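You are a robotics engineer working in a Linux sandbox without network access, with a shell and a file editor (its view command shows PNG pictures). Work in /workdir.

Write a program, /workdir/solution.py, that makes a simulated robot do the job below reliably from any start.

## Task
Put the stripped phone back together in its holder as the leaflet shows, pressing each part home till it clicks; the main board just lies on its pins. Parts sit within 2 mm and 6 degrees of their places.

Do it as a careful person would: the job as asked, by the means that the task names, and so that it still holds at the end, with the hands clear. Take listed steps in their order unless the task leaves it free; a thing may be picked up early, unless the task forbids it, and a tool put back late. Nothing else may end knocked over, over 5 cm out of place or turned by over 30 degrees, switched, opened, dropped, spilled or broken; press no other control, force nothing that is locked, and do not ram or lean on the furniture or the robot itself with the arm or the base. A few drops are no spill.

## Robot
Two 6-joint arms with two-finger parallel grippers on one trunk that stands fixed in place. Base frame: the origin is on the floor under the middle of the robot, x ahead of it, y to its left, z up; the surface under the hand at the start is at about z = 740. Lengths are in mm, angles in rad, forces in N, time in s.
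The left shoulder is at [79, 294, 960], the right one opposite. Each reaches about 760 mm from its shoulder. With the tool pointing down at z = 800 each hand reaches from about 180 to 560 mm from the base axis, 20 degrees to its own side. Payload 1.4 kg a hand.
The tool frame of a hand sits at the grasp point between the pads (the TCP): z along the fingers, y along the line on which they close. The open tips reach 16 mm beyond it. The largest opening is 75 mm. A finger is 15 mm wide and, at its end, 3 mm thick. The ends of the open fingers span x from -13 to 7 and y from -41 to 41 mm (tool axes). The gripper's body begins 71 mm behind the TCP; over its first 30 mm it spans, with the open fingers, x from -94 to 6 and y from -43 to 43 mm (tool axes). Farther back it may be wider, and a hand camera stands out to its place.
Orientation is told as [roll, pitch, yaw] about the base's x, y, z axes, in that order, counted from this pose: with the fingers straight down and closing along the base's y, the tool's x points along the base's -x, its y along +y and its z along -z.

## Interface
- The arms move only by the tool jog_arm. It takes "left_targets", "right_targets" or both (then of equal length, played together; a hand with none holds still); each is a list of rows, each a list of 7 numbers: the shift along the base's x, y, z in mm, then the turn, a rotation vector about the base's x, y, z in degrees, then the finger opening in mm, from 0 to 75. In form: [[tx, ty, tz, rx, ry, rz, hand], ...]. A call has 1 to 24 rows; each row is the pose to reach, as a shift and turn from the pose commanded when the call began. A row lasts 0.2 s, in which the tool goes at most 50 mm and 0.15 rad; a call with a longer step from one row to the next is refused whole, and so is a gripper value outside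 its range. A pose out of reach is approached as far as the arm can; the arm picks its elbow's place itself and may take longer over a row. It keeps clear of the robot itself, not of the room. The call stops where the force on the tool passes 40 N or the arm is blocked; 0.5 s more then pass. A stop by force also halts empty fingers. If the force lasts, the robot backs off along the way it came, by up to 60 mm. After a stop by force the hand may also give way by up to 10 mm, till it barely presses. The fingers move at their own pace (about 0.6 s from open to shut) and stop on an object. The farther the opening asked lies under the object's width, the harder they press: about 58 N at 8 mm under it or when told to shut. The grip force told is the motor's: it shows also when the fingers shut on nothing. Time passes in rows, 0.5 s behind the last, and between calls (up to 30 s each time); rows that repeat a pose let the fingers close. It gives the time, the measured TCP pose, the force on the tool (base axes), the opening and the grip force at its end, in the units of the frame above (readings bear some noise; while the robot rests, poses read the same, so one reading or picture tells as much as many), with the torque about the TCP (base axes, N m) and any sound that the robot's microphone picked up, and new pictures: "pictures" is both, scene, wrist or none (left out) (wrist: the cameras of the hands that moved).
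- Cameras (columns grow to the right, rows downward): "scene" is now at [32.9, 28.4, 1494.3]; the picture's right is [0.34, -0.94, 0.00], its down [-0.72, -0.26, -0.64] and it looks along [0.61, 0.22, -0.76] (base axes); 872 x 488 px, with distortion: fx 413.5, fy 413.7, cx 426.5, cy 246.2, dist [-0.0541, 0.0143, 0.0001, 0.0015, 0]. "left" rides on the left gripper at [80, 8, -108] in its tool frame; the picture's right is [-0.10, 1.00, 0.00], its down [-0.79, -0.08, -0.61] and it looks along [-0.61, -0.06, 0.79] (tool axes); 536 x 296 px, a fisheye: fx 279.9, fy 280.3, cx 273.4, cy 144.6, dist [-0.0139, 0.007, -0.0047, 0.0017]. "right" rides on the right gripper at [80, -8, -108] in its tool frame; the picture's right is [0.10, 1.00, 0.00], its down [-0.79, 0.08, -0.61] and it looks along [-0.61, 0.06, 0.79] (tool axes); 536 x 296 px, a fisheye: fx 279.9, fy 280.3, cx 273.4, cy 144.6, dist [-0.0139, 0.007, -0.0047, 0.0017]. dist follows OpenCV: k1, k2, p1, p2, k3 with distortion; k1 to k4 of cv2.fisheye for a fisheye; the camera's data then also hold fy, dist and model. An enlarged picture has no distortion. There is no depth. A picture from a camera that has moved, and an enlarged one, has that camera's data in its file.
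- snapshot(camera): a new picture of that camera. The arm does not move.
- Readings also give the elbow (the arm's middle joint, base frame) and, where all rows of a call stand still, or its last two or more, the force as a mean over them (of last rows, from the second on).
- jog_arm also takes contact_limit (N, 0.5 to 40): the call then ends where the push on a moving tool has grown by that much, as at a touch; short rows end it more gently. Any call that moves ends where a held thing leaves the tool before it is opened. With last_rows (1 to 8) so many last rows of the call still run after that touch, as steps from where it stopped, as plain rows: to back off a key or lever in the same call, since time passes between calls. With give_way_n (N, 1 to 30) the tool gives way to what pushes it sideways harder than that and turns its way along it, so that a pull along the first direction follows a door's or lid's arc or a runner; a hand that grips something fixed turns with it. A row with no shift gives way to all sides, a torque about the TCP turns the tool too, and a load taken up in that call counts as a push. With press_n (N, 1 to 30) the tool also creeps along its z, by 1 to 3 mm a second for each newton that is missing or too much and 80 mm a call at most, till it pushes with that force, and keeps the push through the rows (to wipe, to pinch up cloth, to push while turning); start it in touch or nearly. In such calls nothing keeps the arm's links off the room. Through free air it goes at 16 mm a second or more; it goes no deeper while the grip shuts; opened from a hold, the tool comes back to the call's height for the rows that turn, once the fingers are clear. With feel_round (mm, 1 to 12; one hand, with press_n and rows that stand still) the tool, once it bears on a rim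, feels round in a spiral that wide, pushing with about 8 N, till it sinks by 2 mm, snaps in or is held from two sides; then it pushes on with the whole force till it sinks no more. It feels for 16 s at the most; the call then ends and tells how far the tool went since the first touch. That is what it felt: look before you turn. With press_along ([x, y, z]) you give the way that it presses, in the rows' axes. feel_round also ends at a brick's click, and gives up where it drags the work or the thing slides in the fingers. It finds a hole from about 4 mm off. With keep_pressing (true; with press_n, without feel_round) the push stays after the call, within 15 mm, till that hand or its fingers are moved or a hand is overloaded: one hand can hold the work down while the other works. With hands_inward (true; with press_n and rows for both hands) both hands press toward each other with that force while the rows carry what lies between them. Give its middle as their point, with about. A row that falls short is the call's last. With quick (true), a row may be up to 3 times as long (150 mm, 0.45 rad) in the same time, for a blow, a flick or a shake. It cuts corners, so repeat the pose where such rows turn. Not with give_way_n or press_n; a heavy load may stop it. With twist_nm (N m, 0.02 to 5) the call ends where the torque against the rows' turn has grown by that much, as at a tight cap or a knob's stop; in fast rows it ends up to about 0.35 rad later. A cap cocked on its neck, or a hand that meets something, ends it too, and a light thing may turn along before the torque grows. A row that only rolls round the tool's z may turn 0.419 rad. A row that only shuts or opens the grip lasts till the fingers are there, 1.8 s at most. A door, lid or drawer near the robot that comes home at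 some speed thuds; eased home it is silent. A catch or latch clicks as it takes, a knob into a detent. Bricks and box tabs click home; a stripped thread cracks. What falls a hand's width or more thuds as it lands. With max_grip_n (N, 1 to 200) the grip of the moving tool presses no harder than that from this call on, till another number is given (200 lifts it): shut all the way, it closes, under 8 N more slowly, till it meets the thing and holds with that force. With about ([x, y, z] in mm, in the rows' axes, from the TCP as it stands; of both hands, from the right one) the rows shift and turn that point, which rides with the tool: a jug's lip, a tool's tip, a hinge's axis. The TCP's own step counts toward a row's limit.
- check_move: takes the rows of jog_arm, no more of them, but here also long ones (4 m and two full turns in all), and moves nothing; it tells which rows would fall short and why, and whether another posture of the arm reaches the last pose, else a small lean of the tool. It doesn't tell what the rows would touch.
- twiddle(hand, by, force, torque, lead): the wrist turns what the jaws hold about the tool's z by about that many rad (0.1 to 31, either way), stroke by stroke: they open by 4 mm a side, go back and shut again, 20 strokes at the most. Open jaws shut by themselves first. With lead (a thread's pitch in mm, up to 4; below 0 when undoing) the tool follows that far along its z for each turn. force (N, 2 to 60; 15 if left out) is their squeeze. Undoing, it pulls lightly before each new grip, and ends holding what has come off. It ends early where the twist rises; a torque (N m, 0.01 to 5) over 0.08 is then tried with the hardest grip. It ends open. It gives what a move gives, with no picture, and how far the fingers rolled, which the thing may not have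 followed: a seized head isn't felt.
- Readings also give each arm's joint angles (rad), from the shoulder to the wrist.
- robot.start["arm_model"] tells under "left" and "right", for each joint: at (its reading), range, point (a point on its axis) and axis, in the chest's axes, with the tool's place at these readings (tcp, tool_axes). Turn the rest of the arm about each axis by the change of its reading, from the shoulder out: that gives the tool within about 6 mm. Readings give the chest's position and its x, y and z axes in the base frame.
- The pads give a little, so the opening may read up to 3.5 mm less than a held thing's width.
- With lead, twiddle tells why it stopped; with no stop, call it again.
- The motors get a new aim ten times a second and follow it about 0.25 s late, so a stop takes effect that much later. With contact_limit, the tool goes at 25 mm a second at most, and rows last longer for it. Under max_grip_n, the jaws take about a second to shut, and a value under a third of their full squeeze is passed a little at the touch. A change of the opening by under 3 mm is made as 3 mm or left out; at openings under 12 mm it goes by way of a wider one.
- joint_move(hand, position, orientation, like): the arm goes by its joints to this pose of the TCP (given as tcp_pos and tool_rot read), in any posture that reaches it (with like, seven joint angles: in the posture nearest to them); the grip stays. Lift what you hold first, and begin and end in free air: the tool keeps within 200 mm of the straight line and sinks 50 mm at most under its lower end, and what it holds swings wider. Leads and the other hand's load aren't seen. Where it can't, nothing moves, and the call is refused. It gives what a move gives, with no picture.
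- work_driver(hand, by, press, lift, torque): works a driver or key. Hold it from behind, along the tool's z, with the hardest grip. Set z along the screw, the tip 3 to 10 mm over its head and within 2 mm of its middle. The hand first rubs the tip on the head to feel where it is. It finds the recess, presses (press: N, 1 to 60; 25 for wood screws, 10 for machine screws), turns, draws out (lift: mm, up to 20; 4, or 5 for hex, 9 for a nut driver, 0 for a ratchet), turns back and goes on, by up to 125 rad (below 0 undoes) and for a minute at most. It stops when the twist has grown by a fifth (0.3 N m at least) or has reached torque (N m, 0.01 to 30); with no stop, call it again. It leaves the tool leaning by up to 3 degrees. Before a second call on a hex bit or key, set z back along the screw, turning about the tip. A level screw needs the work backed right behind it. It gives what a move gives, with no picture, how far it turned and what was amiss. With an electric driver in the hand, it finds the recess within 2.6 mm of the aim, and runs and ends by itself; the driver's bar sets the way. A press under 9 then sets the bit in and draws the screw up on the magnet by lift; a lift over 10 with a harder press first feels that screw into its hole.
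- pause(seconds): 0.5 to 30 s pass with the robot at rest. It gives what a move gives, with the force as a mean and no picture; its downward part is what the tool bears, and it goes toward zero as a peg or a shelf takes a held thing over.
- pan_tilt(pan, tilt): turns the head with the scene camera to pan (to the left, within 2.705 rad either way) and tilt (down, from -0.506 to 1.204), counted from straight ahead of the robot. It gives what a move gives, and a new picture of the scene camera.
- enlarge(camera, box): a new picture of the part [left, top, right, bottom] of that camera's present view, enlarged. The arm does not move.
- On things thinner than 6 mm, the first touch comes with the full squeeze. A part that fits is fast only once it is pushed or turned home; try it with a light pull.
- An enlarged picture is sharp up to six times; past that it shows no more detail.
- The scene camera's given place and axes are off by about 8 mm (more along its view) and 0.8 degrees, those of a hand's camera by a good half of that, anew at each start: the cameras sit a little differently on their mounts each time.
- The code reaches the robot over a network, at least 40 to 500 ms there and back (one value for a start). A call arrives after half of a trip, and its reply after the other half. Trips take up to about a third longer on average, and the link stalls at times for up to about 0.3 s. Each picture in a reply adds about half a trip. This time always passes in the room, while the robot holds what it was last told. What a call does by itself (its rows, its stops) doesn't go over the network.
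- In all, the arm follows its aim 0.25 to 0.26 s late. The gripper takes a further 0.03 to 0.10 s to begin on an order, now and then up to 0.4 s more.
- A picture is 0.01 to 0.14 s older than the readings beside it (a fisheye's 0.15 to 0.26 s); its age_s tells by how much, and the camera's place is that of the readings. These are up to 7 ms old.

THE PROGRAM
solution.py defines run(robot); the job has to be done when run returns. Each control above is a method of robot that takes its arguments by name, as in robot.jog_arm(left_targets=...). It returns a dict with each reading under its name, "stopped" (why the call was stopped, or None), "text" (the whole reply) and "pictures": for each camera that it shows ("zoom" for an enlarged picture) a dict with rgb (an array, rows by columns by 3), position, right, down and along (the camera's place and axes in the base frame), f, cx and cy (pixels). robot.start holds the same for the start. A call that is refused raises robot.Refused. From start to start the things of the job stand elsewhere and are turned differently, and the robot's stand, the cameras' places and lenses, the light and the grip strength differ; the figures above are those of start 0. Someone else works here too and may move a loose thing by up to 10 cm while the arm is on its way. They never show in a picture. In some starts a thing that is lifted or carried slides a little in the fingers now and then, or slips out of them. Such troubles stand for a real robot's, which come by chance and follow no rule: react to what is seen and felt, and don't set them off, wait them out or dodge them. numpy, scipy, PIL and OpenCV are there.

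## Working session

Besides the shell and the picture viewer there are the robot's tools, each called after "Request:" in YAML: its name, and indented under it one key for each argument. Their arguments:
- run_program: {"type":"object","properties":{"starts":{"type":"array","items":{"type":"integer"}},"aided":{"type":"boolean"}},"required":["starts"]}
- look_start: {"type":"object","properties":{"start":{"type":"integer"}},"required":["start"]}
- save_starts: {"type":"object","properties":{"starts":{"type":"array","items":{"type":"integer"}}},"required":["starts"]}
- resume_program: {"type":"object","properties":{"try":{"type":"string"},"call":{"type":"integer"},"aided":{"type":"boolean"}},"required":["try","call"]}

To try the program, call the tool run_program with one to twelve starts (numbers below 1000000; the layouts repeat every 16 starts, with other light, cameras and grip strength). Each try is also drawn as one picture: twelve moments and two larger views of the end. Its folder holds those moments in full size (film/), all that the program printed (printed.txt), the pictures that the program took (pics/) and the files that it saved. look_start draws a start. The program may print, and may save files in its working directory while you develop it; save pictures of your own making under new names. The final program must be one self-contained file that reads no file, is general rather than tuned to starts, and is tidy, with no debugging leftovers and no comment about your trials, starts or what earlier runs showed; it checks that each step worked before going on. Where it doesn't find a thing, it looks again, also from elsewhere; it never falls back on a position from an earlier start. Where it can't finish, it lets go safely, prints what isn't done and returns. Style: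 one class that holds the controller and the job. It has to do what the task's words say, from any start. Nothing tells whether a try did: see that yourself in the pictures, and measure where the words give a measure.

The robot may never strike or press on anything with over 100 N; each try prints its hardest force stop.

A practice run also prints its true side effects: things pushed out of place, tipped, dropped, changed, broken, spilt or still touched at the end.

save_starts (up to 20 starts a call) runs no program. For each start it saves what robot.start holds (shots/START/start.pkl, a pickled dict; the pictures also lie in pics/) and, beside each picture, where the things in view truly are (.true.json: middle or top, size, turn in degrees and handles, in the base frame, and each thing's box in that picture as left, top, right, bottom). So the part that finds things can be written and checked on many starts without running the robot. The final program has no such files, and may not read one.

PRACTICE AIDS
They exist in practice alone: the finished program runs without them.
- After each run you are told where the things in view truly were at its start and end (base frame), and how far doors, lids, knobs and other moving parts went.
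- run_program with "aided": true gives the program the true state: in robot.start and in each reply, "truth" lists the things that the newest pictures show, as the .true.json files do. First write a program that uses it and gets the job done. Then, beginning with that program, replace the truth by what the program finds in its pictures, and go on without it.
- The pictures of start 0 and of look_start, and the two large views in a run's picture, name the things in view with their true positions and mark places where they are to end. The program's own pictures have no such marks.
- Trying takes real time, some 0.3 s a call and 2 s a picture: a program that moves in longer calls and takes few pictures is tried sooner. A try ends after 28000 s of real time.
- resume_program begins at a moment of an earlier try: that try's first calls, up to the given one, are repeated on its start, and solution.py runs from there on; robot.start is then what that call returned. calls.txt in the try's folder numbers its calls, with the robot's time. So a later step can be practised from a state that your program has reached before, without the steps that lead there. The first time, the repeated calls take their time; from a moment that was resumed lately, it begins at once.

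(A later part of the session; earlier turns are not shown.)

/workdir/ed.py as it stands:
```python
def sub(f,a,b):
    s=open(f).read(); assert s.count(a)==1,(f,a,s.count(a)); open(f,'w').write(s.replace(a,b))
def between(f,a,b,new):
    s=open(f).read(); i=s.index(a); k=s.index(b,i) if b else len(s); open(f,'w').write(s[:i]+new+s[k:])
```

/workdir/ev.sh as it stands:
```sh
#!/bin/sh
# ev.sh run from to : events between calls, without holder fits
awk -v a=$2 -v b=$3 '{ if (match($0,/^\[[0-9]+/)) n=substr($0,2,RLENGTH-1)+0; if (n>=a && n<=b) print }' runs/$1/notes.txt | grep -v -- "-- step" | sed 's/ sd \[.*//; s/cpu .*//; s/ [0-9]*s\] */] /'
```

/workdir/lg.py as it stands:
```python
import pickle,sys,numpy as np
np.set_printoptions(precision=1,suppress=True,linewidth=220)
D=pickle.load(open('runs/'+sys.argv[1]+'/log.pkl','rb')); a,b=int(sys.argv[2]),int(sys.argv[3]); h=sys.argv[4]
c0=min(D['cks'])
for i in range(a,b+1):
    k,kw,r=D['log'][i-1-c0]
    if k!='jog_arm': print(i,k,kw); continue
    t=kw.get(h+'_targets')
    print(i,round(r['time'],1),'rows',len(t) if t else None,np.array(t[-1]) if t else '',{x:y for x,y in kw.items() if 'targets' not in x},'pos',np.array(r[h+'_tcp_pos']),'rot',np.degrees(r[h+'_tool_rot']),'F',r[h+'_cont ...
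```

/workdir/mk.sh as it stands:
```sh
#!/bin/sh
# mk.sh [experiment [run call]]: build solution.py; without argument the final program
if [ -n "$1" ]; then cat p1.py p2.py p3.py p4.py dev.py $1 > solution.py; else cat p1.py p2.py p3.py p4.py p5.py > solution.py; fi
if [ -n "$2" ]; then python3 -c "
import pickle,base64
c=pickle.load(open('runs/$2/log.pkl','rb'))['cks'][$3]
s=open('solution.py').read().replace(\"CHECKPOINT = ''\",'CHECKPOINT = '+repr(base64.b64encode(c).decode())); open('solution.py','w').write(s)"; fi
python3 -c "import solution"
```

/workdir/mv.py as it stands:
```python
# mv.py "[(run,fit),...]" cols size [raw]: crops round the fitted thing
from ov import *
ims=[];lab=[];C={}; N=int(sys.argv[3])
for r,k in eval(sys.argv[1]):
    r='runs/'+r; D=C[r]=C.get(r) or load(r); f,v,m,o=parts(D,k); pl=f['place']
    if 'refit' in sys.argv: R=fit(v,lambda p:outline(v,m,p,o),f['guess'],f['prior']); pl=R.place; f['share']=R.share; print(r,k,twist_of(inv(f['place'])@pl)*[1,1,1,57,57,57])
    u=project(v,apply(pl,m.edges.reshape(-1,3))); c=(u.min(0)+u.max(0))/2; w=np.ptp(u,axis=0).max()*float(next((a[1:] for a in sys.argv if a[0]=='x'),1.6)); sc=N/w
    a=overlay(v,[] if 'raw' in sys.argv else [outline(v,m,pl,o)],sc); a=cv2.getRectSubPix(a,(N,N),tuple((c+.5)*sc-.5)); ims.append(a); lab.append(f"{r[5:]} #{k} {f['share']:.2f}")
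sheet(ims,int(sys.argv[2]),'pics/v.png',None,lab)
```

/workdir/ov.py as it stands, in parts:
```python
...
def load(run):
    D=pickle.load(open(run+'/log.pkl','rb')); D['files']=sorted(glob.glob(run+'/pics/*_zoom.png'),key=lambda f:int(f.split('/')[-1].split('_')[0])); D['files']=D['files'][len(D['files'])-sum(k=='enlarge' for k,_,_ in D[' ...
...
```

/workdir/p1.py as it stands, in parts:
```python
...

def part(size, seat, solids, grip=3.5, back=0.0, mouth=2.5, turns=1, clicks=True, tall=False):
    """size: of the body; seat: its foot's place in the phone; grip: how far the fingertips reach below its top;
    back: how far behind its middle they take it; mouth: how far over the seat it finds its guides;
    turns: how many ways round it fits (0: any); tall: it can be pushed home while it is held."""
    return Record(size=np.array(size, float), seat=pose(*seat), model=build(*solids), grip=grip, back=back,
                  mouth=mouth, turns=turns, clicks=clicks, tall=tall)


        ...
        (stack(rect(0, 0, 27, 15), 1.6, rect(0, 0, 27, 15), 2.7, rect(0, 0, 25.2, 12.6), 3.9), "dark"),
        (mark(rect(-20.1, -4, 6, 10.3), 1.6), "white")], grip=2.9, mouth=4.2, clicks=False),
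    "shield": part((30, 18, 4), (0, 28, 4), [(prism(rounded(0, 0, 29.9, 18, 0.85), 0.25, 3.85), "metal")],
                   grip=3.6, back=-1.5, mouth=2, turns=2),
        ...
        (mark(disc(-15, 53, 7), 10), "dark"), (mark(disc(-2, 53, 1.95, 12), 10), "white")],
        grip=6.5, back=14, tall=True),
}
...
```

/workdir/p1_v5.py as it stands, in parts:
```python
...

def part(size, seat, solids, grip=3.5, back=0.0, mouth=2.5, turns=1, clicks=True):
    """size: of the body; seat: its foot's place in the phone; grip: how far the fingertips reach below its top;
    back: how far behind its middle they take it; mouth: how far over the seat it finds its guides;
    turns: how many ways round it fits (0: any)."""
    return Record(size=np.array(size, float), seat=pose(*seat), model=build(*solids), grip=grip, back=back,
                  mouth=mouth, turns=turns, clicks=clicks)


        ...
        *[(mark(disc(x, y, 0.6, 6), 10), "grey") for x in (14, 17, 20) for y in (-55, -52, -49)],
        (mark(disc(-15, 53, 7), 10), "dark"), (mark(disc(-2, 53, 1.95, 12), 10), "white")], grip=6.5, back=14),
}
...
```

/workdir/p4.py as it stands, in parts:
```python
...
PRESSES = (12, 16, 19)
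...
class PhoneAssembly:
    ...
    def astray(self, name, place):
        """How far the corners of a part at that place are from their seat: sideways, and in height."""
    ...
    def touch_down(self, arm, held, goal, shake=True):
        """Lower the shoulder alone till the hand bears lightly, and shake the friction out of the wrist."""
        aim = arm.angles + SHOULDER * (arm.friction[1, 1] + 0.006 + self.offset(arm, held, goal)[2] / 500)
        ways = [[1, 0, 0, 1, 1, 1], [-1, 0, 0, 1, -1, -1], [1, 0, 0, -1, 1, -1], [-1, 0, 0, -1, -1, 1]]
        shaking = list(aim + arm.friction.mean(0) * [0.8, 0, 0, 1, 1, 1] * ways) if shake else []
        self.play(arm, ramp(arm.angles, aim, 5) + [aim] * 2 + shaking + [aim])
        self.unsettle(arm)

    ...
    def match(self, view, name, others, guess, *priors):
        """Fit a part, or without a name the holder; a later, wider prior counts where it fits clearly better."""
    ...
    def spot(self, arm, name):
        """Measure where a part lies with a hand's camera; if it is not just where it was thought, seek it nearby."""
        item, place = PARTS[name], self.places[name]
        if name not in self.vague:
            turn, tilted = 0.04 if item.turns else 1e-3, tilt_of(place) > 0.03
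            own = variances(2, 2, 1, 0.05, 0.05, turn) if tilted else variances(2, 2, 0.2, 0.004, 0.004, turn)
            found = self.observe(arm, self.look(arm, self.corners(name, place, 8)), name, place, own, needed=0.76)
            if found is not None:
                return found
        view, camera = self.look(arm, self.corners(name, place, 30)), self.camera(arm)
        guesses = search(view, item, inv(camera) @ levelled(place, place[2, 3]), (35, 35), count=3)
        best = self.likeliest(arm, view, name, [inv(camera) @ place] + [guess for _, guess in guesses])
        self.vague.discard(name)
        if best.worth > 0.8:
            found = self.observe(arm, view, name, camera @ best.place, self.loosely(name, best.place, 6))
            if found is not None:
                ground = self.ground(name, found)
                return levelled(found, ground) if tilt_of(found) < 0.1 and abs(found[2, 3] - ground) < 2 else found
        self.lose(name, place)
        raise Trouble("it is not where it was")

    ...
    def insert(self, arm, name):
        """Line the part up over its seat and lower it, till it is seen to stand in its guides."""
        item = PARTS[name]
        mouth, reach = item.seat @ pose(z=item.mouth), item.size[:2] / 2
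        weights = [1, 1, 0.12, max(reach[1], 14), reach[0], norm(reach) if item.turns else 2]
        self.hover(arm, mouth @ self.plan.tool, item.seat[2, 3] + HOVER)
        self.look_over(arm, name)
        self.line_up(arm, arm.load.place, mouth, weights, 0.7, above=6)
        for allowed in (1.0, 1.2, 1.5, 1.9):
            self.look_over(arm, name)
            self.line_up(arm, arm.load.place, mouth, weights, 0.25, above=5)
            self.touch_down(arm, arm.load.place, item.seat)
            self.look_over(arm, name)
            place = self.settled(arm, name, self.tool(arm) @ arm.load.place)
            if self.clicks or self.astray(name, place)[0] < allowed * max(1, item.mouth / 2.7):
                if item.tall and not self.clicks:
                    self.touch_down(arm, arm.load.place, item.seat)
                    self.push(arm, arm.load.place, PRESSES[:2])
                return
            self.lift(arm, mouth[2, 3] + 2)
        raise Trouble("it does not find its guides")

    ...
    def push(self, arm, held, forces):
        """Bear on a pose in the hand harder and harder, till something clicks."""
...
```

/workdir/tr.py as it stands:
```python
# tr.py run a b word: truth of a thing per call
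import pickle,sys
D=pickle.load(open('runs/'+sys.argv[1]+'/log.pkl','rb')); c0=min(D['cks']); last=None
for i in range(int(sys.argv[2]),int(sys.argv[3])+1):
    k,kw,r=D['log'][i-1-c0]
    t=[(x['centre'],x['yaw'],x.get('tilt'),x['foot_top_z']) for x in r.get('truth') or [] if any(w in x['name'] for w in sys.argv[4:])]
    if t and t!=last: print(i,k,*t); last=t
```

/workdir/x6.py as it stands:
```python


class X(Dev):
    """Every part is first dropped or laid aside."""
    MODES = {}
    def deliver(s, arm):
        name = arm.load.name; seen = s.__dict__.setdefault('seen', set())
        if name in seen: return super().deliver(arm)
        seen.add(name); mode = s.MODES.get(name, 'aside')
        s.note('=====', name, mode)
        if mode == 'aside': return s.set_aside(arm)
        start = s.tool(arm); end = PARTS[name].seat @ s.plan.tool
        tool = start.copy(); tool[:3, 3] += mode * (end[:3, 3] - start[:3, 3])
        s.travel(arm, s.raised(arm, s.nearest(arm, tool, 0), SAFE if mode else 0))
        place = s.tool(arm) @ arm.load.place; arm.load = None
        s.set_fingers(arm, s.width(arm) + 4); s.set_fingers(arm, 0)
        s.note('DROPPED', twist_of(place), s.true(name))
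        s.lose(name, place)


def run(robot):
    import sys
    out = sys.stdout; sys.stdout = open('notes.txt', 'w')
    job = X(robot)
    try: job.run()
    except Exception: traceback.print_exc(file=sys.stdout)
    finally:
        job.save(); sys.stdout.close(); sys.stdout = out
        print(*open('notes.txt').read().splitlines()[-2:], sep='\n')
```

```bash
cd /workdir && ./ev.sh 030_start64 600 627 | cut -c1-200; python3 lg.py 030_start64 617 627 left | cut -c1-250; python3 tr.py 030_start64 615 627 cover; ./ev.sh 030_start64 483 515 | cut -c1-200
```

```text
[600] lined 2 [2.2 8.4 21.9 2.2 -0.6 -0.0]
[603] lined 3 [-0.6 -0.2 -0.2 -0.3 0.2 -0.2]
[605] gripped [(57.8, 4.8), (57.4, 17.0)] [-1.1 0.1 -0.1 -0.3 0.2 0.0]
[608] fit#216 H 0.80 251 [0.2 0.7 0.9 0.0 0.1 -0.0]
[608] fit#217 back cover 0.98 239 [-0.1 0.0 -1.0 -0.1 0.1 0.1]
[608] seen [5.0 -0.6 15.2 0.9 -1.0 -0.7] (true [530.0, -30.0, 797.0] -91.00 1 [791.0, 804.0])
[611] lined 3 [1.2 0.9 6.9 0.4 -1.2 -0.1]
[612] fit#218 H 0.87 201 [0.2 -0.5 -0.3 0.1 -0.0 0.0]
[612] fit#219 back cover 0.98 239 [-0.1 0.0 -1.0 -0.1 0.2 0.1]
[612] seen [0.9 1.4 9.7 0.4 -1.1 -0.1] (true [532.0, -26.0, 791.0] -90.00 1 [785.0, 797.0])
[616] lined 4 [1.2 1.2 5.0 0.2 -1.2 -0.1]
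[617] down [-0.4 -0.2 0.3 -0.2 -0.5 -0.1] [-6.3, 3.8, 6.6]
[619] fit#220 H 0.94 181 [-0.2 0.1 0.1 -0.0 -0.1 0.0]
[619] fit#221 back cover 0.98 199 [-0.1 0.0 -0.9 0.1 0.2 0.1]
[619] seen [0.2 0.3 1.4 0.2 -0.4 -0.0] (true [531.0, -25.0, 783.0] -90.00 1 [778.0, 789.0])
[620] down [-0.0 -0.3 0.4 0.1 -0.2 -0.1] [-5.1, 4.0, 6.8]
[621] force [-5.89, 4.08, 17.86] [-2, 135, 40, 51, -47, 6]
[622] HEARD snap
[622] force [-4.49, 3.26, 20.0] [-2, 133, 59, 81, -66, 4]
The phone is back together.
calls 627 zooms 93 sim 1002.6 real 1381 
617 983.6 rows 12 [ -9.5   7.5 -36.7   2.5   3.1   0.    0. ] {} pos [515.1 -20.  797.2] rot [  1.7 -27.5  -3.7] F [-6.3, 3.8, 6.6] open 57.4 16.7   real 5.6
618 984.4 rows 1 [ 8.3 -6.  29.8 -1.7 -2.8 -0.1  0. ] {} pos [515.6 -20.5 798.2] rot [  1.7 -27.6  -3.6] F [0.7, -0.9, 3.2] open 57.4 17.4   real 1.3
619 enlarge {'camera': 'left', 'box': [136, 0, 366, 230]}
620 988.1 rows 12 [ -7.5   5.7 -29.2   2.    2.5   0.1   0. ] {} pos [515.1 -20.3 797.3] rot [  1.9 -27.5  -3.8] F [-5.1, 4.0, 6.8] open 57.4 17.4   real 7.9
621 989.8 rows 5 [-41.   20.9 -55.5   4.1   9.9  -0.6   0. ] {} pos [512.8 -20.1 794.4] rot [  2.  -27.   -4.1] F [-6.0, 4.8, 18.0] open 57.4 17.5   real 4.1
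622 991.4 rows 5 [-14.8   7.8 -16.5   1.3   3.3  -0.1   0. ] {} pos [512.1 -19.4 780.4] rot [  2.5 -26.4  -4.2] F [-2.0, 5.1, 19.9] open 57.8 18.1 snap  real 4.8
623 993.5 rows 5 [ 60.2 -33.8  84.5  -6.6 -14.6   0.6   0. ] {} pos [519.5 -23.8 786.1] rot [  3.1 -26.2  -4.3] F [-16.0, 11.8, -12.1] open 58.0 20.9   real 8.6
624 994.5 rows 2 [ 7.4 -4.4  5.7  0.5  0.2  0.1  0. ] {} pos [524.3 -26.8 774.6] rot [  4.9 -24.3  -5.5] F [-14.0, 11.1, -15.4] open 57.8 20.5   real 3.1
625 995.9 rows 3 [ 0.  0.  0. -0. -0. -0. 62.] {} pos [575.2 -57.4 853.1] rot [ -4.  -38.8  -0.1] F [0.6, -0.5, -1.8] open 61.7 0.1   real 1.5
626 1001.5 rows 24 [-221.4  411.1  185.8   -1.5   24.     3.6   62. ] {} pos [ 363.8  355.7 1055.1] rot [ -3.8 -18.    5.2] F [3.2, 0.7, 3.2] open 61.7 0.0   real 4.2
627 1002.6 rows 3 [ 0.  0. -0. -0.  0. -0. 62.] {} pos [ 359.4  353.6 1057.2] rot [ -4.3 -17.8   4.5] F [0.6, -0.8, 1.9] open 61.7 0.0   real 1.2
615 jog_arm ([532.0, -26.0, 789.0], -90.0, 1, [783.0, 795.0])
617 jog_arm ([531.0, -25.0, 783.0], -90.0, 1, [778.0, 789.0])
620 jog_arm ([531.0, -25.0, 783.0], -90.0, 0, [778.0, 789.0])
621 jog_arm ([531.0, -25.0, 783.0], -90.0, 1, [777.0, 789.0])
622 jog_arm ([531.0, -25.0, 782.0], -90.0, 0, [777.0, 787.0])
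623 jog_arm ([531.0, -25.0, 783.0], -90.0, 1, [777.0, 788.0])
624 jog_arm ([544.0, -35.0, 783.0], -91.0, 1, [777.0, 789.0])
625 jog_arm ([544.0, -35.0, 782.0], -91.0, 0, [777.0, 787.0])
[483] gripped [(43.4, 7.0), (43.0, 19.8)] [0.4 0.6 0.3 1.0 1.0 -0.1]
[483] ===== battery aside
[486] lined 2 [-0.1 1.2 4.3 0.5 0.6 -0.2]
[487] down [0.2 -1.2 -1.8 -0.2 0.5 -0.1] [-4.4, -1.4, 6.4]
[490] PLAN battery right 0 18 0.43 from [179.9 -41.0 -30.5 0.0 0.0 -0.1] to [0.0 -13.0 0.0 0.0 0.0 0.0] 
[493] fit#114 battery 0.70 232 [0.3 -0.1 -0.2 -0.4 -0.2 0.0]
[493] fit#115 battery 0.36 225 [0.9 1.6 -2.7 -8.0 -1.9 -1.4]
[493] fit#116 battery 0.23 199 [3.8 -0.4 2.9 -11.0 9.2 -1.6]
[493] fit#117 battery 0.40 181 [3.5 -8.4 -4.1 7.8 -2.6 2.3]
[493] fit#118 battery 0.64 124 [-0.2 0.2 -10.6 -24.9 -0.7 -0.4]
[493] fit#119 battery 0.59 228 [0.8 4.2 -4.2 25.5 -0.0 -0.1]
[493] fit#120 battery 0.53 240 [2.8 1.5 -1.1 0.1 -26.2 2.8]
[493] fit#121 battery 0.47 217 [-1.0 0.2 -0.7 -0.3 26.3 -2.6]
[493] fit#122 battery 0.00 0 [0.0 0.0 0.0 0.0 -0.0 0.0]
[493] fit#123 battery 0.45 154 [-0.9 -3.0 -2.6 15.5 1.9 -1.8]
[493] fit#124 battery 0.44 209 [-2.3 2.7 -4.4 -0.2 -4.4 0.5]
With the battery: it is not where it was.
[496] fit#125 H 0.85 512 [1.5 -12.4 12.6 0.3 -0.3 -0.3]
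[498] FOUND battery [179.6 -40.9 -30.0 0.0 0.0 0.0] (true [491.0, -205.0, 749.0] -90.00 0 [746.0, 753.0])
[498] PLAN battery right 0 18 0.43 from [179.6 -40.9 -30.0 0.0 0.0 0.0] to [0.0 -13.0 0.0 0.0 0.0 0.0] 
[501] fit#126 battery 0.71 217 [1.0 3.9 -5.2 1.6 -0.2 0.0]
[501] fit#127 battery 0.74 222 [0.3 1.9 -1.0 -0.5 -0.4 -0.3]
[501] fit#128 battery 0.41 139 [-4.4 -0.0 -3.7 -10.8 14.2 -1.7]
[501] fit#129 battery 0.45 216 [-1.0 4.1 -4.3 2.8 -1.2 -0.8]
[501] fit#130 battery 0.00 0 [-0.0 0.0 0.0 -0.0 -0.0 -0.0]
[501] fit#131 battery 0.47 160 [0.6 4.1 -4.2 25.1 0.5 0.5]
[501] fit#132 battery 0.34 129 [2.9 -0.6 -3.7 -1.6 -12.0 0.5]
[501] fit#133 battery 0.45 210 [-0.5 -0.8 0.1 -1.8 22.3 -7.1]
[501] fit#134 battery 0.42 213 [0.1 3.6 -0.2 -0.7 10.4 -0.9]
[501] fit#135 battery 0.46 149 [-0.7 -4.3 -2.8 13.2 0.9 -0.9]
[501] fit#136 battery 0.00 0 [0.0 -0.0 0.0 -0.0 0.0 0.0]
With the battery: it is not where it was.
[504] fit#137 H 0.85 512 [1.5 -12.5 12.7 0.3 -0.3 -0.3]
[506] FOUND battery [179.6 -40.9 -30.0 0.0 0.0 0.0] (true [491.0, -205.0, 749.0] -90.00 0 [746.0, 753.0])
[506] PLAN battery right 0 18 1.03 from [179.6 -40.9 -30.0 0.0 0.0 0.0] to [0.0 -13.0 0.0 0.0 0.0 0.0] 
[509] fit#138 battery 0.70 224 [0.2 -0.4 -0.8 -0.6 0.1 0.2]
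[509] fit#139 battery 0.75 222 [0.3 1.7 -0.5 -0.7 -0.1 0.1]
[509] fit#140 battery 0.35 217 [-2.7 -0.9 3.1 11.7 -6.9 0.3]
[509] fit#141 battery 0.50 220 [-1.4 6.7 -6.8 3.4 -0.0 -0.1]
[509] fit#142 battery 0.50 105 [-1.7 -0.7 -16.1 -16.9 5.1 -3.8]
[509] fit#143 battery 0.53 160 [0.7 4.6 -4.2 25.4 -0.1 -0.1]
[509] fit#144 battery 0.52 224 [3.1 2.0 -1.4 0.3 -26.7 2.4]
[509] fit#145 battery 0.70 228 [-3.3 2.6 -1.9 1.2 28.8 -0.1]
[509] fit#146 battery 0.46 212 [0.8 -2.4 -5.2 -0.3 -3.5 -0.3]
[509] fit#147 battery 0.52 226 [-0.6 -2.1 0.5 11.8 1.3 -1.3]
[509] fit#148 battery 0.50 175 [-3.1 2.7 -5.1 0.1 -3.3 -0.1]
With the battery: it is not where it was.
[512] fit#149 H 0.85 501 [0.4 -11.1 13.8 0.2 -0.3 -0.3]
[514] FOUND battery [179.8 -40.9 -30.0 0.0 0.0 0.0] (true [491.0, -205.0, 749.0] -90.00 0 [746.0, 753.0])
[514] PLAN battery right 0 18 1.03 from [179.8 -40.9 -30.0 0.0 0.0 0.0] to [0.0 -13.0 0.0 0.0 0.0 0.0] 
```

```bash
cd /workdir && python3 - <<'EOF'
import pickle,numpy as np
np.set_printoptions(precision=2,suppress=True,linewidth=200)
D=pickle.load(open('runs/030_start64/log.pkl','rb'))
for i in range(620,628):
    k,kw,r=D['log'][i-1]
    print(i,k,r['time']); print(np.array(kw['left_targets'])[:6]); print(r['text'][:700].replace('\n',' | '))
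    print()
EOF
```

```text
620 jog_arm 988.1
[[ -0.98   0.65  -5.09   0.39   0.4    0.11   0.  ]
 [ -2.52   1.84 -11.16   0.79   0.91   0.11   0.  ]
 [ -4.11   3.07 -17.21   1.19   1.43   0.11   0.  ]
 [ -5.76   4.35 -23.23   1.59   1.94   0.11   0.  ]
 [ -7.46   5.66 -29.23   1.99   2.46   0.11   0.  ]
 [ -7.46   5.66 -29.23   1.99   2.46   0.11   0.  ]]
time: 988.1 | left_tcp_pos: [515.1, -20.3, 797.3] | left_tool_rot: [0.033, -0.48, -0.066] | left_contact_force: [-5.1, 4.0, 6.8] | left_torque: [0.05, -0.01, 0.03] | left_opening: 57.4 | left_gripper_force: 17.4 | left_joint angles: [0.66, 1.079, 0.0, 0.935, 0.737, 1.861, 0.545] | left_elbow: [259.9, 145.0, 1084.9] | right_tcp_pos: [297.1, -385.1, 973.9] | right_tool_rot: [-0.014, -0.047, 0.0] | right_contact_force: [-1.0, 0.0, -0.7] | right_torque: [0.01, 0.0, 0.01] | right_opening: 57.2 | right_gripper_force: 0.1 | right_joint angles: [-0.295, 0.037, 0.0, 1.806, 1.25, 1.571, -0.293] | right_elbow: [88.0, -309.0, 1224.1] | left joints allow a turn about the tool's z of: [2.618, -1.396] | chest position: [0.1, -0.0, 960.0] | che

621 jog_arm 989.8
[[-13.05   6.51 -19.49   1.36   3.29  -0.26   0.  ]
 [-26.71  13.5  -38.01   2.71   6.59  -0.47   0.  ]
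 [-40.95  20.91 -55.54   4.05   9.9   -0.61   0.  ]
 [-40.95  20.91 -55.54   4.05   9.9   -0.61   0.  ]
 [-40.95  20.91 -55.54   4.05   9.9   -0.61   0.  ]]
time: 989.8 | left_tcp_pos: [512.8, -20.1, 794.4] | left_tool_rot: [0.035, -0.471, -0.072] | left_contact_force: [-6.0, 4.8, 18.0] | left_mean force: [-5.89, 4.08, 17.86] | left_torque: [-0.02, -0.14, 0.07] | left_opening: 57.4 | left_gripper_force: 17.5 | left_joint angles: [0.66, 1.08, 0.0, 0.942, 0.737, 1.855, 0.543] | left_elbow: [260.0, 145.1, 1084.0] | right_tcp_pos: [297.0, -385.1, 973.8] | right_tool_rot: [-0.014, -0.047, 0.0] | right_contact_force: [-0.3, 0.5, 0.3] | right_mean force: [-0.72, 0.19, 0.4] | right_torque: [0.03, 0.0, 0.02] | right_opening: 57.2 | right_gripper_force: 0.1 | right_joint angles: [-0.295, 0.037, 0.0, 1.806, 1.25, 1.571, -0.293] | right_elbow: [88.0, -309.0, 1224.1] | left joints allow a turn a

622 jog_arm 991.4
[[ -4.86   2.56  -5.62   0.45   1.1   -0.04   0.  ]
 [ -9.78   5.17 -11.12   0.89   2.21  -0.07   0.  ]
 [-14.76   7.81 -16.5    1.34   3.31  -0.09   0.  ]
 [-14.76   7.81 -16.5    1.34   3.31  -0.09   0.  ]
 [-14.76   7.81 -16.5    1.34   3.31  -0.09   0.  ]]
time: 991.4 | left_tcp_pos: [512.1, -19.4, 780.4] | left_tool_rot: [0.044, -0.461, -0.073] | left_contact_force: [-2.0, 5.1, 19.9] | left_mean force: [-4.49, 3.26, 20.0] | left_torque: [-0.53, -0.43, -0.03] | left_opening: 57.8 | left_gripper_force: 18.1 | left_joint angles: [0.66, 1.11, 0.0, 0.939, 0.724, 1.855, 0.543] | left_elbow: [263.0, 143.0, 1076.9] | right_tcp_pos: [297.0, -385.1, 973.8] | right_tool_rot: [-0.014, -0.047, 0.0] | right_contact_force: [0.8, -0.6, 0.6] | right_mean force: [-0.67, 0.07, 0.08] | right_torque: [0.0, 0.03, -0.04] | right_opening: 57.2 | right_gripper_force: 0.0 | right_joint angles: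 [-0.295, 0.037, 0.0, 1.806, 1.25, 1.571, -0.293] | right_elbow: [88.0, -309.0, 1224.1] | left joints allow a turn

623 jog_arm 993.5
[[ 14.76  -7.81  16.5   -1.34  -3.31   0.09   0.  ]
 [ 28.99 -15.23  34.03  -2.68  -6.62   0.23   0.  ]
 [ 42.66 -22.21  52.56  -4.03  -9.92   0.44   0.  ]
 [ 55.71 -28.73  72.04  -5.38 -13.21   0.7    0.  ]
 [ 60.17 -33.79  84.47  -6.62 -14.62   0.57   0.  ]]
time: 993.5 | left_tcp_pos: [519.5, -23.8, 786.1] | left_tool_rot: [0.054, -0.457, -0.075] | left_contact_force: [-16.0, 11.8, -12.1] | left_torque: [-0.28, 0.07, 0.18] | left_opening: 58.0 | left_gripper_force: 20.9 | left_joint angles: [0.661, 1.169, 0.0, 0.798, 0.813, 1.864, 0.546] | left_elbow: [267.8, 139.0, 1063.3] | right_tcp_pos: [297.0, -385.1, 973.9] | right_tool_rot: [-0.014, -0.047, 0.0] | right_contact_force: [-0.4, -0.1, -0.3] | right_torque: [-0.01, -0.01, 0.03] | right_opening: 57.2 | right_gripper_force: 0.1 | right_joint angles: [-0.295, 0.037, 0.0, 1.806, 1.25, 1.571, -0.293] | right_elbow: [88.0, -309.0, 1224.1] | left joints allow a turn about the tool's z of: [2.618, -1.571] | chest position: [0.4, -0.0, 

624 jog_arm 994.5
[[ 3.95 -2.39  2.85  0.26  0.1   0.07  0.  ]
 [ 7.4  -4.4   5.7   0.53  0.19  0.14  0.  ]]
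time: 994.5 | left_tcp_pos: [524.3, -26.8, 774.6] | left_tool_rot: [0.085, -0.424, -0.096] | left_contact_force: [-14.0, 11.1, -15.4] | left_torque: [-0.08, 0.17, 0.04] | left_opening: 57.8 | left_gripper_force: 20.5 | left_joint angles: [0.661, 1.318, 0.0, 0.543, 0.962, 1.866, 0.534] | left_elbow: [278.0, 130.9, 1025.9] | right_tcp_pos: [297.0, -385.1, 973.9] | right_tool_rot: [-0.014, -0.047, 0.0] | right_contact_force: [-0.1, 0.4, 0.4] | right_torque: [0.01, 0.04, 0.0] | right_opening: 57.2 | right_gripper_force: 0.1 | right_joint angles: [-0.295, 0.037, 0.0, 1.806, 1.25, 1.571, -0.295] | right_elbow: [88.0, -309.0, 1224.1] | left joints allow a turn about the tool's z of: [0.175, -1.571] | chest position: [0.4, -0.0, 960.0

625 jog_arm 995.9
[[ 0.  0.  0. -0. -0. -0. 62.]
 [ 0.  0.  0. -0. -0. -0. 62.]
 [ 0.  0.  0. -0. -0. -0. 62.]]
time: 995.9 | left_tcp_pos: [575.2, -57.4, 853.1] | left_tool_rot: [-0.07, -0.677, -0.002] | left_contact_force: [0.6, -0.5, -1.8] | left_mean force: [-0.69, 0.9, -3.8] | left_torque: [-0.06, 0.07, 0.0] | left_opening: 61.7 | left_gripper_force: 0.1 | left_joint angles: [0.66, 1.257, 0.0, 0.438, 0.841, 1.904, 0.529] | left_elbow: [274.0, 134.1, 1042.0] | right_tcp_pos: [297.0, -385.1, 973.9] | right_tool_rot: [-0.014, -0.047, 0.0] | right_contact_force: [0.2, 0.1, 0.3] | right_mean force: [0.14, 0.19, 0.11] | right_torque: [-0.03, 0.0, 0.0] | right_opening: 57.2 | right_gripper_force: 0.0 | right_joint angles: [-0.295, 0.037, 0.0, 1.806, 1.25, 1.571, -0.295] | right_elbow: [88.0, -309.0, 1224.1] | left joints allow a turn about 

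626 jog_arm 1001.5
[[ 5.36 -4.16 22.74 -1.47 -1.89  0.   62.  ]
 [ 9.96 -7.74 45.73 -2.93 -3.78  0.   62.  ]
 [12.34 15.86 45.53 -1.42 -2.03  0.22 62.  ]
 [13.45 39.32 45.54 -0.04 -0.21  0.43 62.  ]
 [13.37 62.53 45.98  1.21  1.65  0.64 62.  ]
 [12.08 85.46 46.61  2.32  3.57  0.84 62.  ]]
time: 1001.5 | left_tcp_pos: [363.8, 355.7, 1055.1] | left_tool_rot: [-0.066, -0.314, 0.091] | left_contact_force: [3.2, 0.7, 3.2] | left_torque: [0.07, -0.02, 0.13] | left_opening: 61.7 | left_gripper_force: 0.0 | left_joint angles: [-0.222, 0.066, 0.0, 1.447, 1.325, 1.464, -0.126] | left_elbow: [97.1, 308.0, 1222.9] | right_tcp_pos: [297.0, -385.0, 973.9] | right_tool_rot: [-0.014, -0.047, 0.0] | right_contact_force: [0.4, 0.5, -0.8] | right_torque: [0.02, 0.03, 0.0] | right_opening: 57.2 | right_gripper_force: 0.1 | right_joint angles: [-0.295, 0.037, 0.0, 1.806, 1.25, 1.571, -0.295] | right_elbow: [88.0, -309.0, 1224.1] | left joints allow a turn about the tool's z of: [1.92, -2.269] | chest position: [0.2, -0.0, 960.0] | ch

627 jog_arm 1002.6
[[-5.88 -1.92  4.48 -0.48 -0.54 -0.2  62.  ]
 [-5.88 -1.92  4.48 -0.48 -0.54 -0.2  62.  ]
 [ 0.    0.   -0.   -0.    0.   -0.   62.  ]]
time: 1002.6 | left_tcp_pos: [359.4, 353.6, 1057.2] | left_tool_rot: [-0.075, -0.311, 0.079] | left_contact_force: [0.6, -0.8, 1.9] | left_torque: [0.07, 0.0, 0.04] | left_opening: 61.7 | left_gripper_force: 0.0 | left_joint angles: [-0.222, 0.056, 0.0, 1.45, 1.337, 1.452, -0.138] | left_elbow: [94.0, 308.1, 1224.0] | right_tcp_pos: [297.0, -385.1, 973.9] | right_tool_rot: [-0.014, -0.047, 0.0] | right_contact_force: [0.5, -0.2, -1.0] | right_torque: [0.02, 0.01, 0.02] | right_opening: 57.2 | right_gripper_force: 0.1 | right_joint angles: [-0.295, 0.037, 0.0, 1.806, 1.25, 1.571, -0.295] | right_elbow: [88.0,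 -309.0, 1224.1] | left joints allow a turn about the tool's z of: [1.92, -2.269] | chest position: [0.2, -0.0, 960.0] | ch
```

```bash
cd /workdir && python3 mv.py "[('030_start64',114),('030_start64',127),('030_start64',139)]" 3 450 x1.6
```

```text
(no output)
```

View /workdir/pics/v.png

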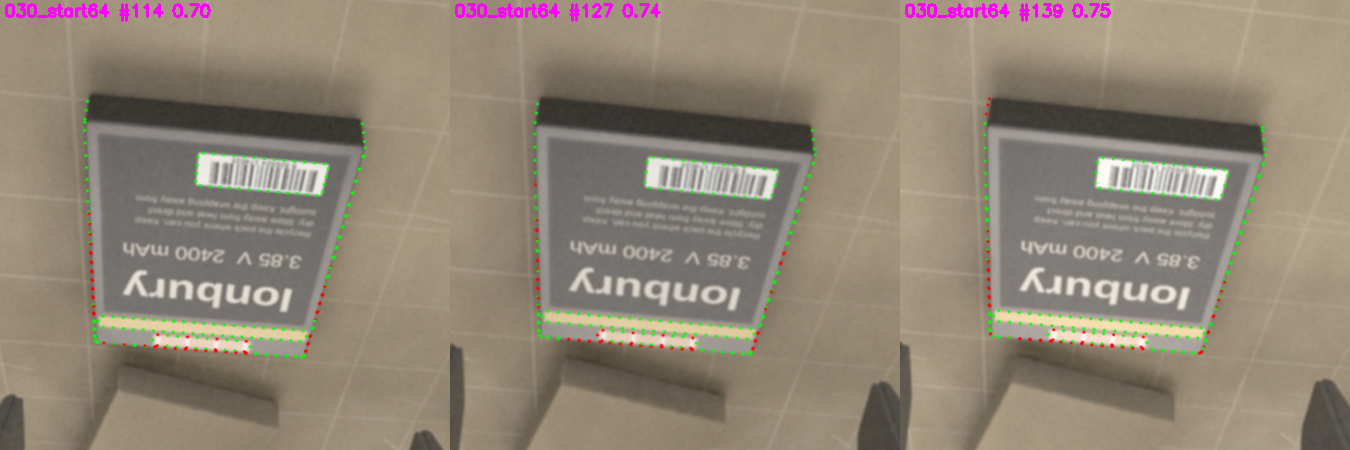

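```bash
cd /workdir && python3 - <<'EOF'
import pickle,numpy as np,glob,re,collections
D=pickle.load(open('runs/030_start64/log.pkl','rb'))
for i in range(621,625):
    k,kw,r=D['log'][i-1]
    print(i,r['text'][700:].replace('\n',' | ')[:900]); print(set(r)-set(D['log'][619][2]))
C=collections.Counter()
for f in sorted(glob.glob('runs/02[4-9]*/log.pkl')+glob.glob('runs/030*/log.pkl')):
    D=pickle.load(open(f,'rb'))
    for k,kw,r in D['log']:
        if k=='enlarge': continue
        for l in r['text'].split('\n'):
            if not re.match(r'(time|left_|right_|chest|head|left joints|right joints|truth)',l): C[re.sub(r'-?[\d.]+','#',l)[:200]]+=1
for l,c in C.most_common(40): print(c,l)
EOF
```

```text
621 bout the tool's z of: [2.618, -1.396] | chest position: [-0.1, -0.0, 960.0] | chest axes: [[1.0, 0.0, 0.0004], [0.0, 1.0, 0.0], [-0.0004, 0.0, 1.0]] | head pan, tilt: [-0.202, 0.969]
{'right_mean force', 'left_mean force'}
622  about the tool's z of: [2.618, -1.396] | chest position: [-0.0, -0.0, 960.0] | chest axes: [[1.0, 0.0, 0.0003], [0.0, 1.0, 0.0], [-0.0003, 0.0, 1.0]] | head pan, tilt: [-0.202, 0.969] | heard: snap
{'right_mean force', 'left_mean force', 'heard'}
623 960.0] | chest axes: [[1.0, 0.0, -0.0002], [0.0, 1.0, 0.0], [0.0002, 0.0, 1.0]] | head pan, tilt: [-0.202, 0.969]
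set()
624 ] | chest axes: [[1.0, 0.0, -0.0002], [0.0, 1.0, 0.0], [0.0002, 0.0, 1.0]] | head pan, tilt: [-0.202, 0.969]
set()
1320 stops so far: #, the hardest at # N
201 heard: snap
92 stops so far: #
4 stopped in row # (right hand): the held thing left the tool; the commanded pose is now the measured one
4 stopped in row # (right hand): the force on the tool passed its limit at # N (the readings are from after the stop); the commanded pose is now the measured one
3 stopped in row # (left hand): the held thing left the tool; the commanded pose is now the measured one
3 stopped in row # (left hand): the arm was blocked (hand on something outside); the commanded pose is now the measured one
2 stopped in row # (left hand): the force on the tool passed its limit at # N (the readings are from after the stop); the commanded pose is now the measured one
```

```bash
cd /workdir && cat > dr.py <<'EOF'
# dr.py batches: command minus measured, at its largest and some calls later
import pickle,sys,glob,numpy as np
from scipy.spatial.transform import Rotation as R
np.set_printoptions(precision=0,suppress=True,linewidth=200)
rows=[]
for b in sys.argv[1:]:
  for r in sorted(glob.glob(f'runs/{b}_start*')):
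    try: D=pickle.load(open(r+'/log.pkl','rb'))
    except Exception: continue
    if min(D['cks']): continue
    for h in ('left','right'):
        cmd=None; seq=[]
        for i,(k,kw,x) in enumerate(D['log']):
            if k=='joint_move' and kw['hand']==h: cmd=np.array(kw['position'],float)
            if k=='jog_arm' and cmd is not None:
                if x['stopped']: cmd=np.array(x[h+'_tcp_pos'],float)
                elif h+'_targets' in kw:
                    cmd=cmd+kw[h+'_targets'][-1][:3]; seq.append((i+1,cmd-x[h+'_tcp_pos'],x.get('heard'),x[h+'_opening'],x[h+'_gripper_force'],np.array(x[h+'_tcp_pos'])))
        n=[np.linalg.norm(s[1]) for s in seq]
        for j in range(1,len(seq)-3):
            if n[j]>70 and n[j+1]<70: rows.append((n[j],r[5:],h,seq[j][0],seq[j][1],seq[j][2],seq[j][4],seq[j][5]-seq[j-1][5],seq[j+1][1],seq[j+3][1]))
rows.sort(key=lambda r:-r[0])
for r in rows:
    if r[0]>112 or np.linalg.norm(r[-1])>30 or abs(r[7][2])>6: print(round(r[0]),*r[1:])
print(len(rows))
EOF
python3 dr.py 026 027 030
```

```text
153 027_start55 left 323 [ -78.   46. -123.] None 0.1 [-2.  1. -3.] [ -5.   0. -11.] [0. 0. 1.]
126 027_start63 left 518 [ -57.   38. -106.] snap 0.1 [-1.  0. -5.] [-2. -0. -7.] [-7. -3.  0.]
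125 027_start62 right 394 [-79. -37. -90.] None 17.3 [-1. -1. -2.] [-4. -0. -7.] [-0. -0. -0.]
120 027_start63 left 610 [-60.  38. -97.] snap 19.9 [-0.  2. -3.] [-3.  0. -6.] [-0. -0. -0.]
119 030_start65 left 581 [-58.  39. -97.] snap 21.0 [-2.  1. -4.] [-3.  1. -8.] [-0.  0. -0.]
119 027_start57 left 208 [ -57.   30. -100.] snap 0.1 [-2.  0. -5.] [-3. -0. -5.] [-9. -4. -3.]
118 027_start53 left 423 [-56.  39. -97.] snap 19.5 [-1. -0. -2.] [-2.  0. -6.] [-0. -0. -1.]
118 027_start61 left 120 [-57.  30. -98.] snap 0.5 [-2. -1. -5.] [-2. -0. -6.] [-7. -4.  1.]
118 027_start54 left 137 [-55.  34. -98.] snap 0.3 [-2. -2. -6.] [-2. -0. -8.] [2. 0. 8.]
117 027_start59 left 472 [-60.  36. -94.] snap 19.0 [-1.  0. -2.] [-2.  1. -6.] [ 0. -0. -0.]
117 027_start58 left 586 [-58.  37. -95.] snap 19.8 [-1.  0. -2.] [-2.  1. -5.] [-0. -0. -0.]
117 027_start54 left 460 [-57.  41. -93.] snap 18.8 [-2.  0. -3.] [-3. -0. -8.] [-0.  1. -1.]
116 027_start60 left 117 [-55.  30. -98.] snap 0.0 [-1. -0. -6.] [-2. -0. -7.] [-9. -3. -0.]
116 030_start65 left 466 [-54.  34. -98.] snap 0.0 [-1. -1. -6.] [-2. -0. -7.] [-5. -3.  0.]
116 030_start65 left 162 [-55.  32. -97.] snap 0.1 [-2. -0. -6.] [-2.  0. -6.] [-8. -2.  0.]
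116 027_start56 left 114 [-55.  28. -98.] snap 0.1 [-2.  0. -4.] [-3.  1. -5.] [-9. -2.  0.]
115 027_start55 left 443 [-55.  37. -94.] snap 21.5 [-1.  0. -2.] [-2. -0. -7.] [-0. -0. -0.]
115 027_start60 left 352 [-53.  32. -97.] snap 0.1 [-2. -0. -6.] [-2. -0. -7.] [-7. -3.  0.]
115 027_start52 left 116 [-55.  29. -97.] snap 0.4 [-1. -1. -5.] [-3. -1. -6.] [-10.  -5.   1.]
115 027_start52 left 395 [-58.  33. -94.] snap 17.7 [-1.  0. -3.] [-3. -0. -5.] [-1. -0. -0.]
115 030_start64 left 153 [-53.  27. -98.] snap 0.4 [-3.  1. -4.] [-3.  1. -4.] [-8. -2.  2.]
115 027_start58 left 113 [-54.  29. -97.] snap 0.1 [-2.  0. -5.] [-3.  0. -5.] [-8. -3.  1.]
115 027_start61 left 472 [-58.  35. -93.] snap 20.1 [-1.  0. -2.] [-4. -1. -5.] [-0. -1. -0.]
115 027_start54 left 378 [-53.  36. -95.] snap 0.2 [-2. -0. -6.] [-2.  1. -7.] [-7. -2.  1.]
114 027_start63 left 106 [-53.  30. -97.] snap 0.7 [-2. -1. -5.] [-4. -0. -6.] [-6. -1.  1.]
113 027_start53 left 124 [-53.  30. -95.] snap 0.2 [-1. -1. -5.] [-2. -0. -6.] [ 2. -2. 12.]
109 030_start64 left 622 [-60.  34. -84.] snap 18.1 [ -1.   1. -14.] [-8.  4. -6.] [-56.  34. -67.]
103 027_start58 right 525 [-52. -30. -84.] snap 0.0 [-1.  1. -6.] [-1.  1. -7.] [-1.  2. -0.]
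103 027_start61 right 82 [-49. -25. -87.] snap 0.2 [-2.  1. -6.] [-1.  0. -6.] [-1.  0. -3.]
85 027_start58 right 552 [-38. -26. -72.] snap 19.7 [-0.  0. -7.] [ 0.  1. -6.] [-1.  2. -2.]
101
```

```bash
cd /workdir && python3 - <<'EOF'
from ed import *
f='p4.py'
sub(f,'''            if self.clicks or self.astray(name, place)[0] < allowed * max(1, item.mouth / 2.7):
                if item.tall and not self.clicks:
                    self.touch_down(arm, arm.load.place, item.seat)
                    self.push(arm, arm.load.place, PRESSES[:2])
                return
''','''            if self.clicks or self.astray(name, place)[0] < allowed * max(1, item.mouth / 2.7):
                return
''')
sub(f,"        if best.worth > 0.8:\n","        if best.worth > max(0.6, 0.8 - 0.07 * len(self.misses)):\n")
f='p1.py'
sub(f,"clicks=True, tall=False):","clicks=True):")
sub(f,"turns: how many ways round it fits (0: any); tall: it can be pushed home while it is held.","turns: how many ways round it fits (0: any).")
sub(f,"clicks=clicks, tall=tall)","clicks=clicks)")
sub(f,'''"white")],
        grip=4.2, tall=True),''','''"white")],
        grip=4.2),''')
sub(f,"grip=6.5, back=14, tall=True),","grip=6.5, back=14),")
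sub('x6.py',"MODES = {}","MODES = {'earpiece': 0.3, 'camera': 0.1, 'charging port': 0.5, 'motor': 0.3, 'loudspeaker': 0.1, 'main board': 0.3, 'shield': 0.3, 'battery': 0.3, 'back cover': 0.3}")
EOF
./mk.sh x6.py
```

```text
(no output)
```

Request:
run_program:
  starts: [66,67]
  aided: true

```text
start 66: the program ran to its end; ended at 752 s after 334 calls; force stops 0; side effects: none; picture: runs/031_start66/film.png
truly, at the start (base frame, mm): main board middle [464.0, 155.0, 756.0], turned -80.0 degrees; processor shield middle [535.0, 80.0, 756.0], turned -58.0 degrees; camera unit middle [595.0, 80.0, 758.0], turned -108.0 degrees; earpiece unit middle [600.0, -130.0, 757.0], turned -78.0 degrees; charging port unit middle [540.0, -133.0, 757.0], turned -160.0 degrees; loudspeaker unit middle [480.0, -130.0, 757.0], turned -65.0 degrees; vibration motor middle [475.0, 80.0, 757.0], turned -90.0 degrees; slim battery middle [560.0, -210.0, 757.0], turned -106.0 degrees; back cover middle [578.0, 165.0, 751.0], turned -90.0 degrees; clamped phone frame middle [530.0, -25.0, 765.0], turned -90.0 degrees; beige job board middle [530.0, -25.0, 748.0], turned -90.0 degrees
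truly, at the end (base frame, mm): main board middle [464.0, 155.0, 756.0], turned -80.0 degrees; processor shield middle [535.0, 80.0, 756.0], turned -58.0 degrees; camera unit middle [581.0, -10.0, 781.0], turned -90.0 degrees; earpiece unit middle [584.0, -38.0, 780.0], turned -90.0 degrees; charging port unit middle [532.0, -95.0, 749.0], turned 176.0 degrees; loudspeaker unit middle [480.0, -130.0, 757.0], turned -65.0 degrees; vibration motor middle [475.0, 80.0, 757.0], turned -90.0 degrees; slim battery middle [560.0, -210.0, 757.0], turned -106.0 degrees; back cover middle [578.0, 165.0, 751.0], turned -90.0 degrees
Given up: the charging port does not go home. Not fitted: charging port, motor, loudspeaker, main board, shield, battery, back cover.
calls 334 zooms 107 sim 748.9 real 1120 cpu 268

start 67: the program ran to its end; ended at 1823 s after 1026 calls; force stops 0; side effects: none; picture: runs/031_start67/film.png
truly, at the start (base frame, mm): main board middle [464.0, 155.0, 756.0], turned -80.0 degrees; processor shield middle [535.0, 80.0, 756.0], turned -58.0 degrees; camera unit middle [595.0, 80.0, 758.0], turned -108.0 degrees; earpiece unit middle [600.0, -130.0, 757.0], turned -78.0 degrees; charging port unit middle [540.0, -133.0, 757.0], turned -160.0 degrees; loudspeaker unit middle [480.0, -130.0, 757.0], turned -65.0 degrees; vibration motor middle [475.0, 80.0, 757.0], turned -90.0 degrees; slim battery middle [560.0, -210.0, 757.0], turned -106.0 degrees; back cover middle [578.0, 165.0, 751.0], turned -90.0 degrees; clamped phone frame middle [530.0, -25.0, 765.0], turned -90.0 degrees; beige job board middle [530.0, -25.0, 748.0], turned -90.0 degrees
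truly, at the end (base frame, mm): main board middle [559.0, -26.0, 781.0], turned -90.0 degrees; processor shield middle [556.0, 39.0, 748.0], turned 13.0 degrees; camera unit middle [582.0, -11.0, 781.0], turned -90.0 degrees; earpiece unit middle [584.0, -39.0, 780.0], turned -90.0 degrees; charging port unit middle [479.0, -26.0, 780.0], turned -89.0 degrees; loudspeaker unit middle [480.0, -43.0, 780.0], turned -89.0 degrees; vibration motor middle [479.0, -9.0, 780.0], turned -90.0 degrees; slim battery middle [561.0, -211.0, 757.0], turned -106.0 degrees; back cover middle [579.0, 164.0, 751.0], turned -90.0 degrees
Given up: the shield does not go home. Not fitted: shield, battery, back cover.
calls 1026 zooms 118 sim 1823.1 real 2351 cpu 253
```

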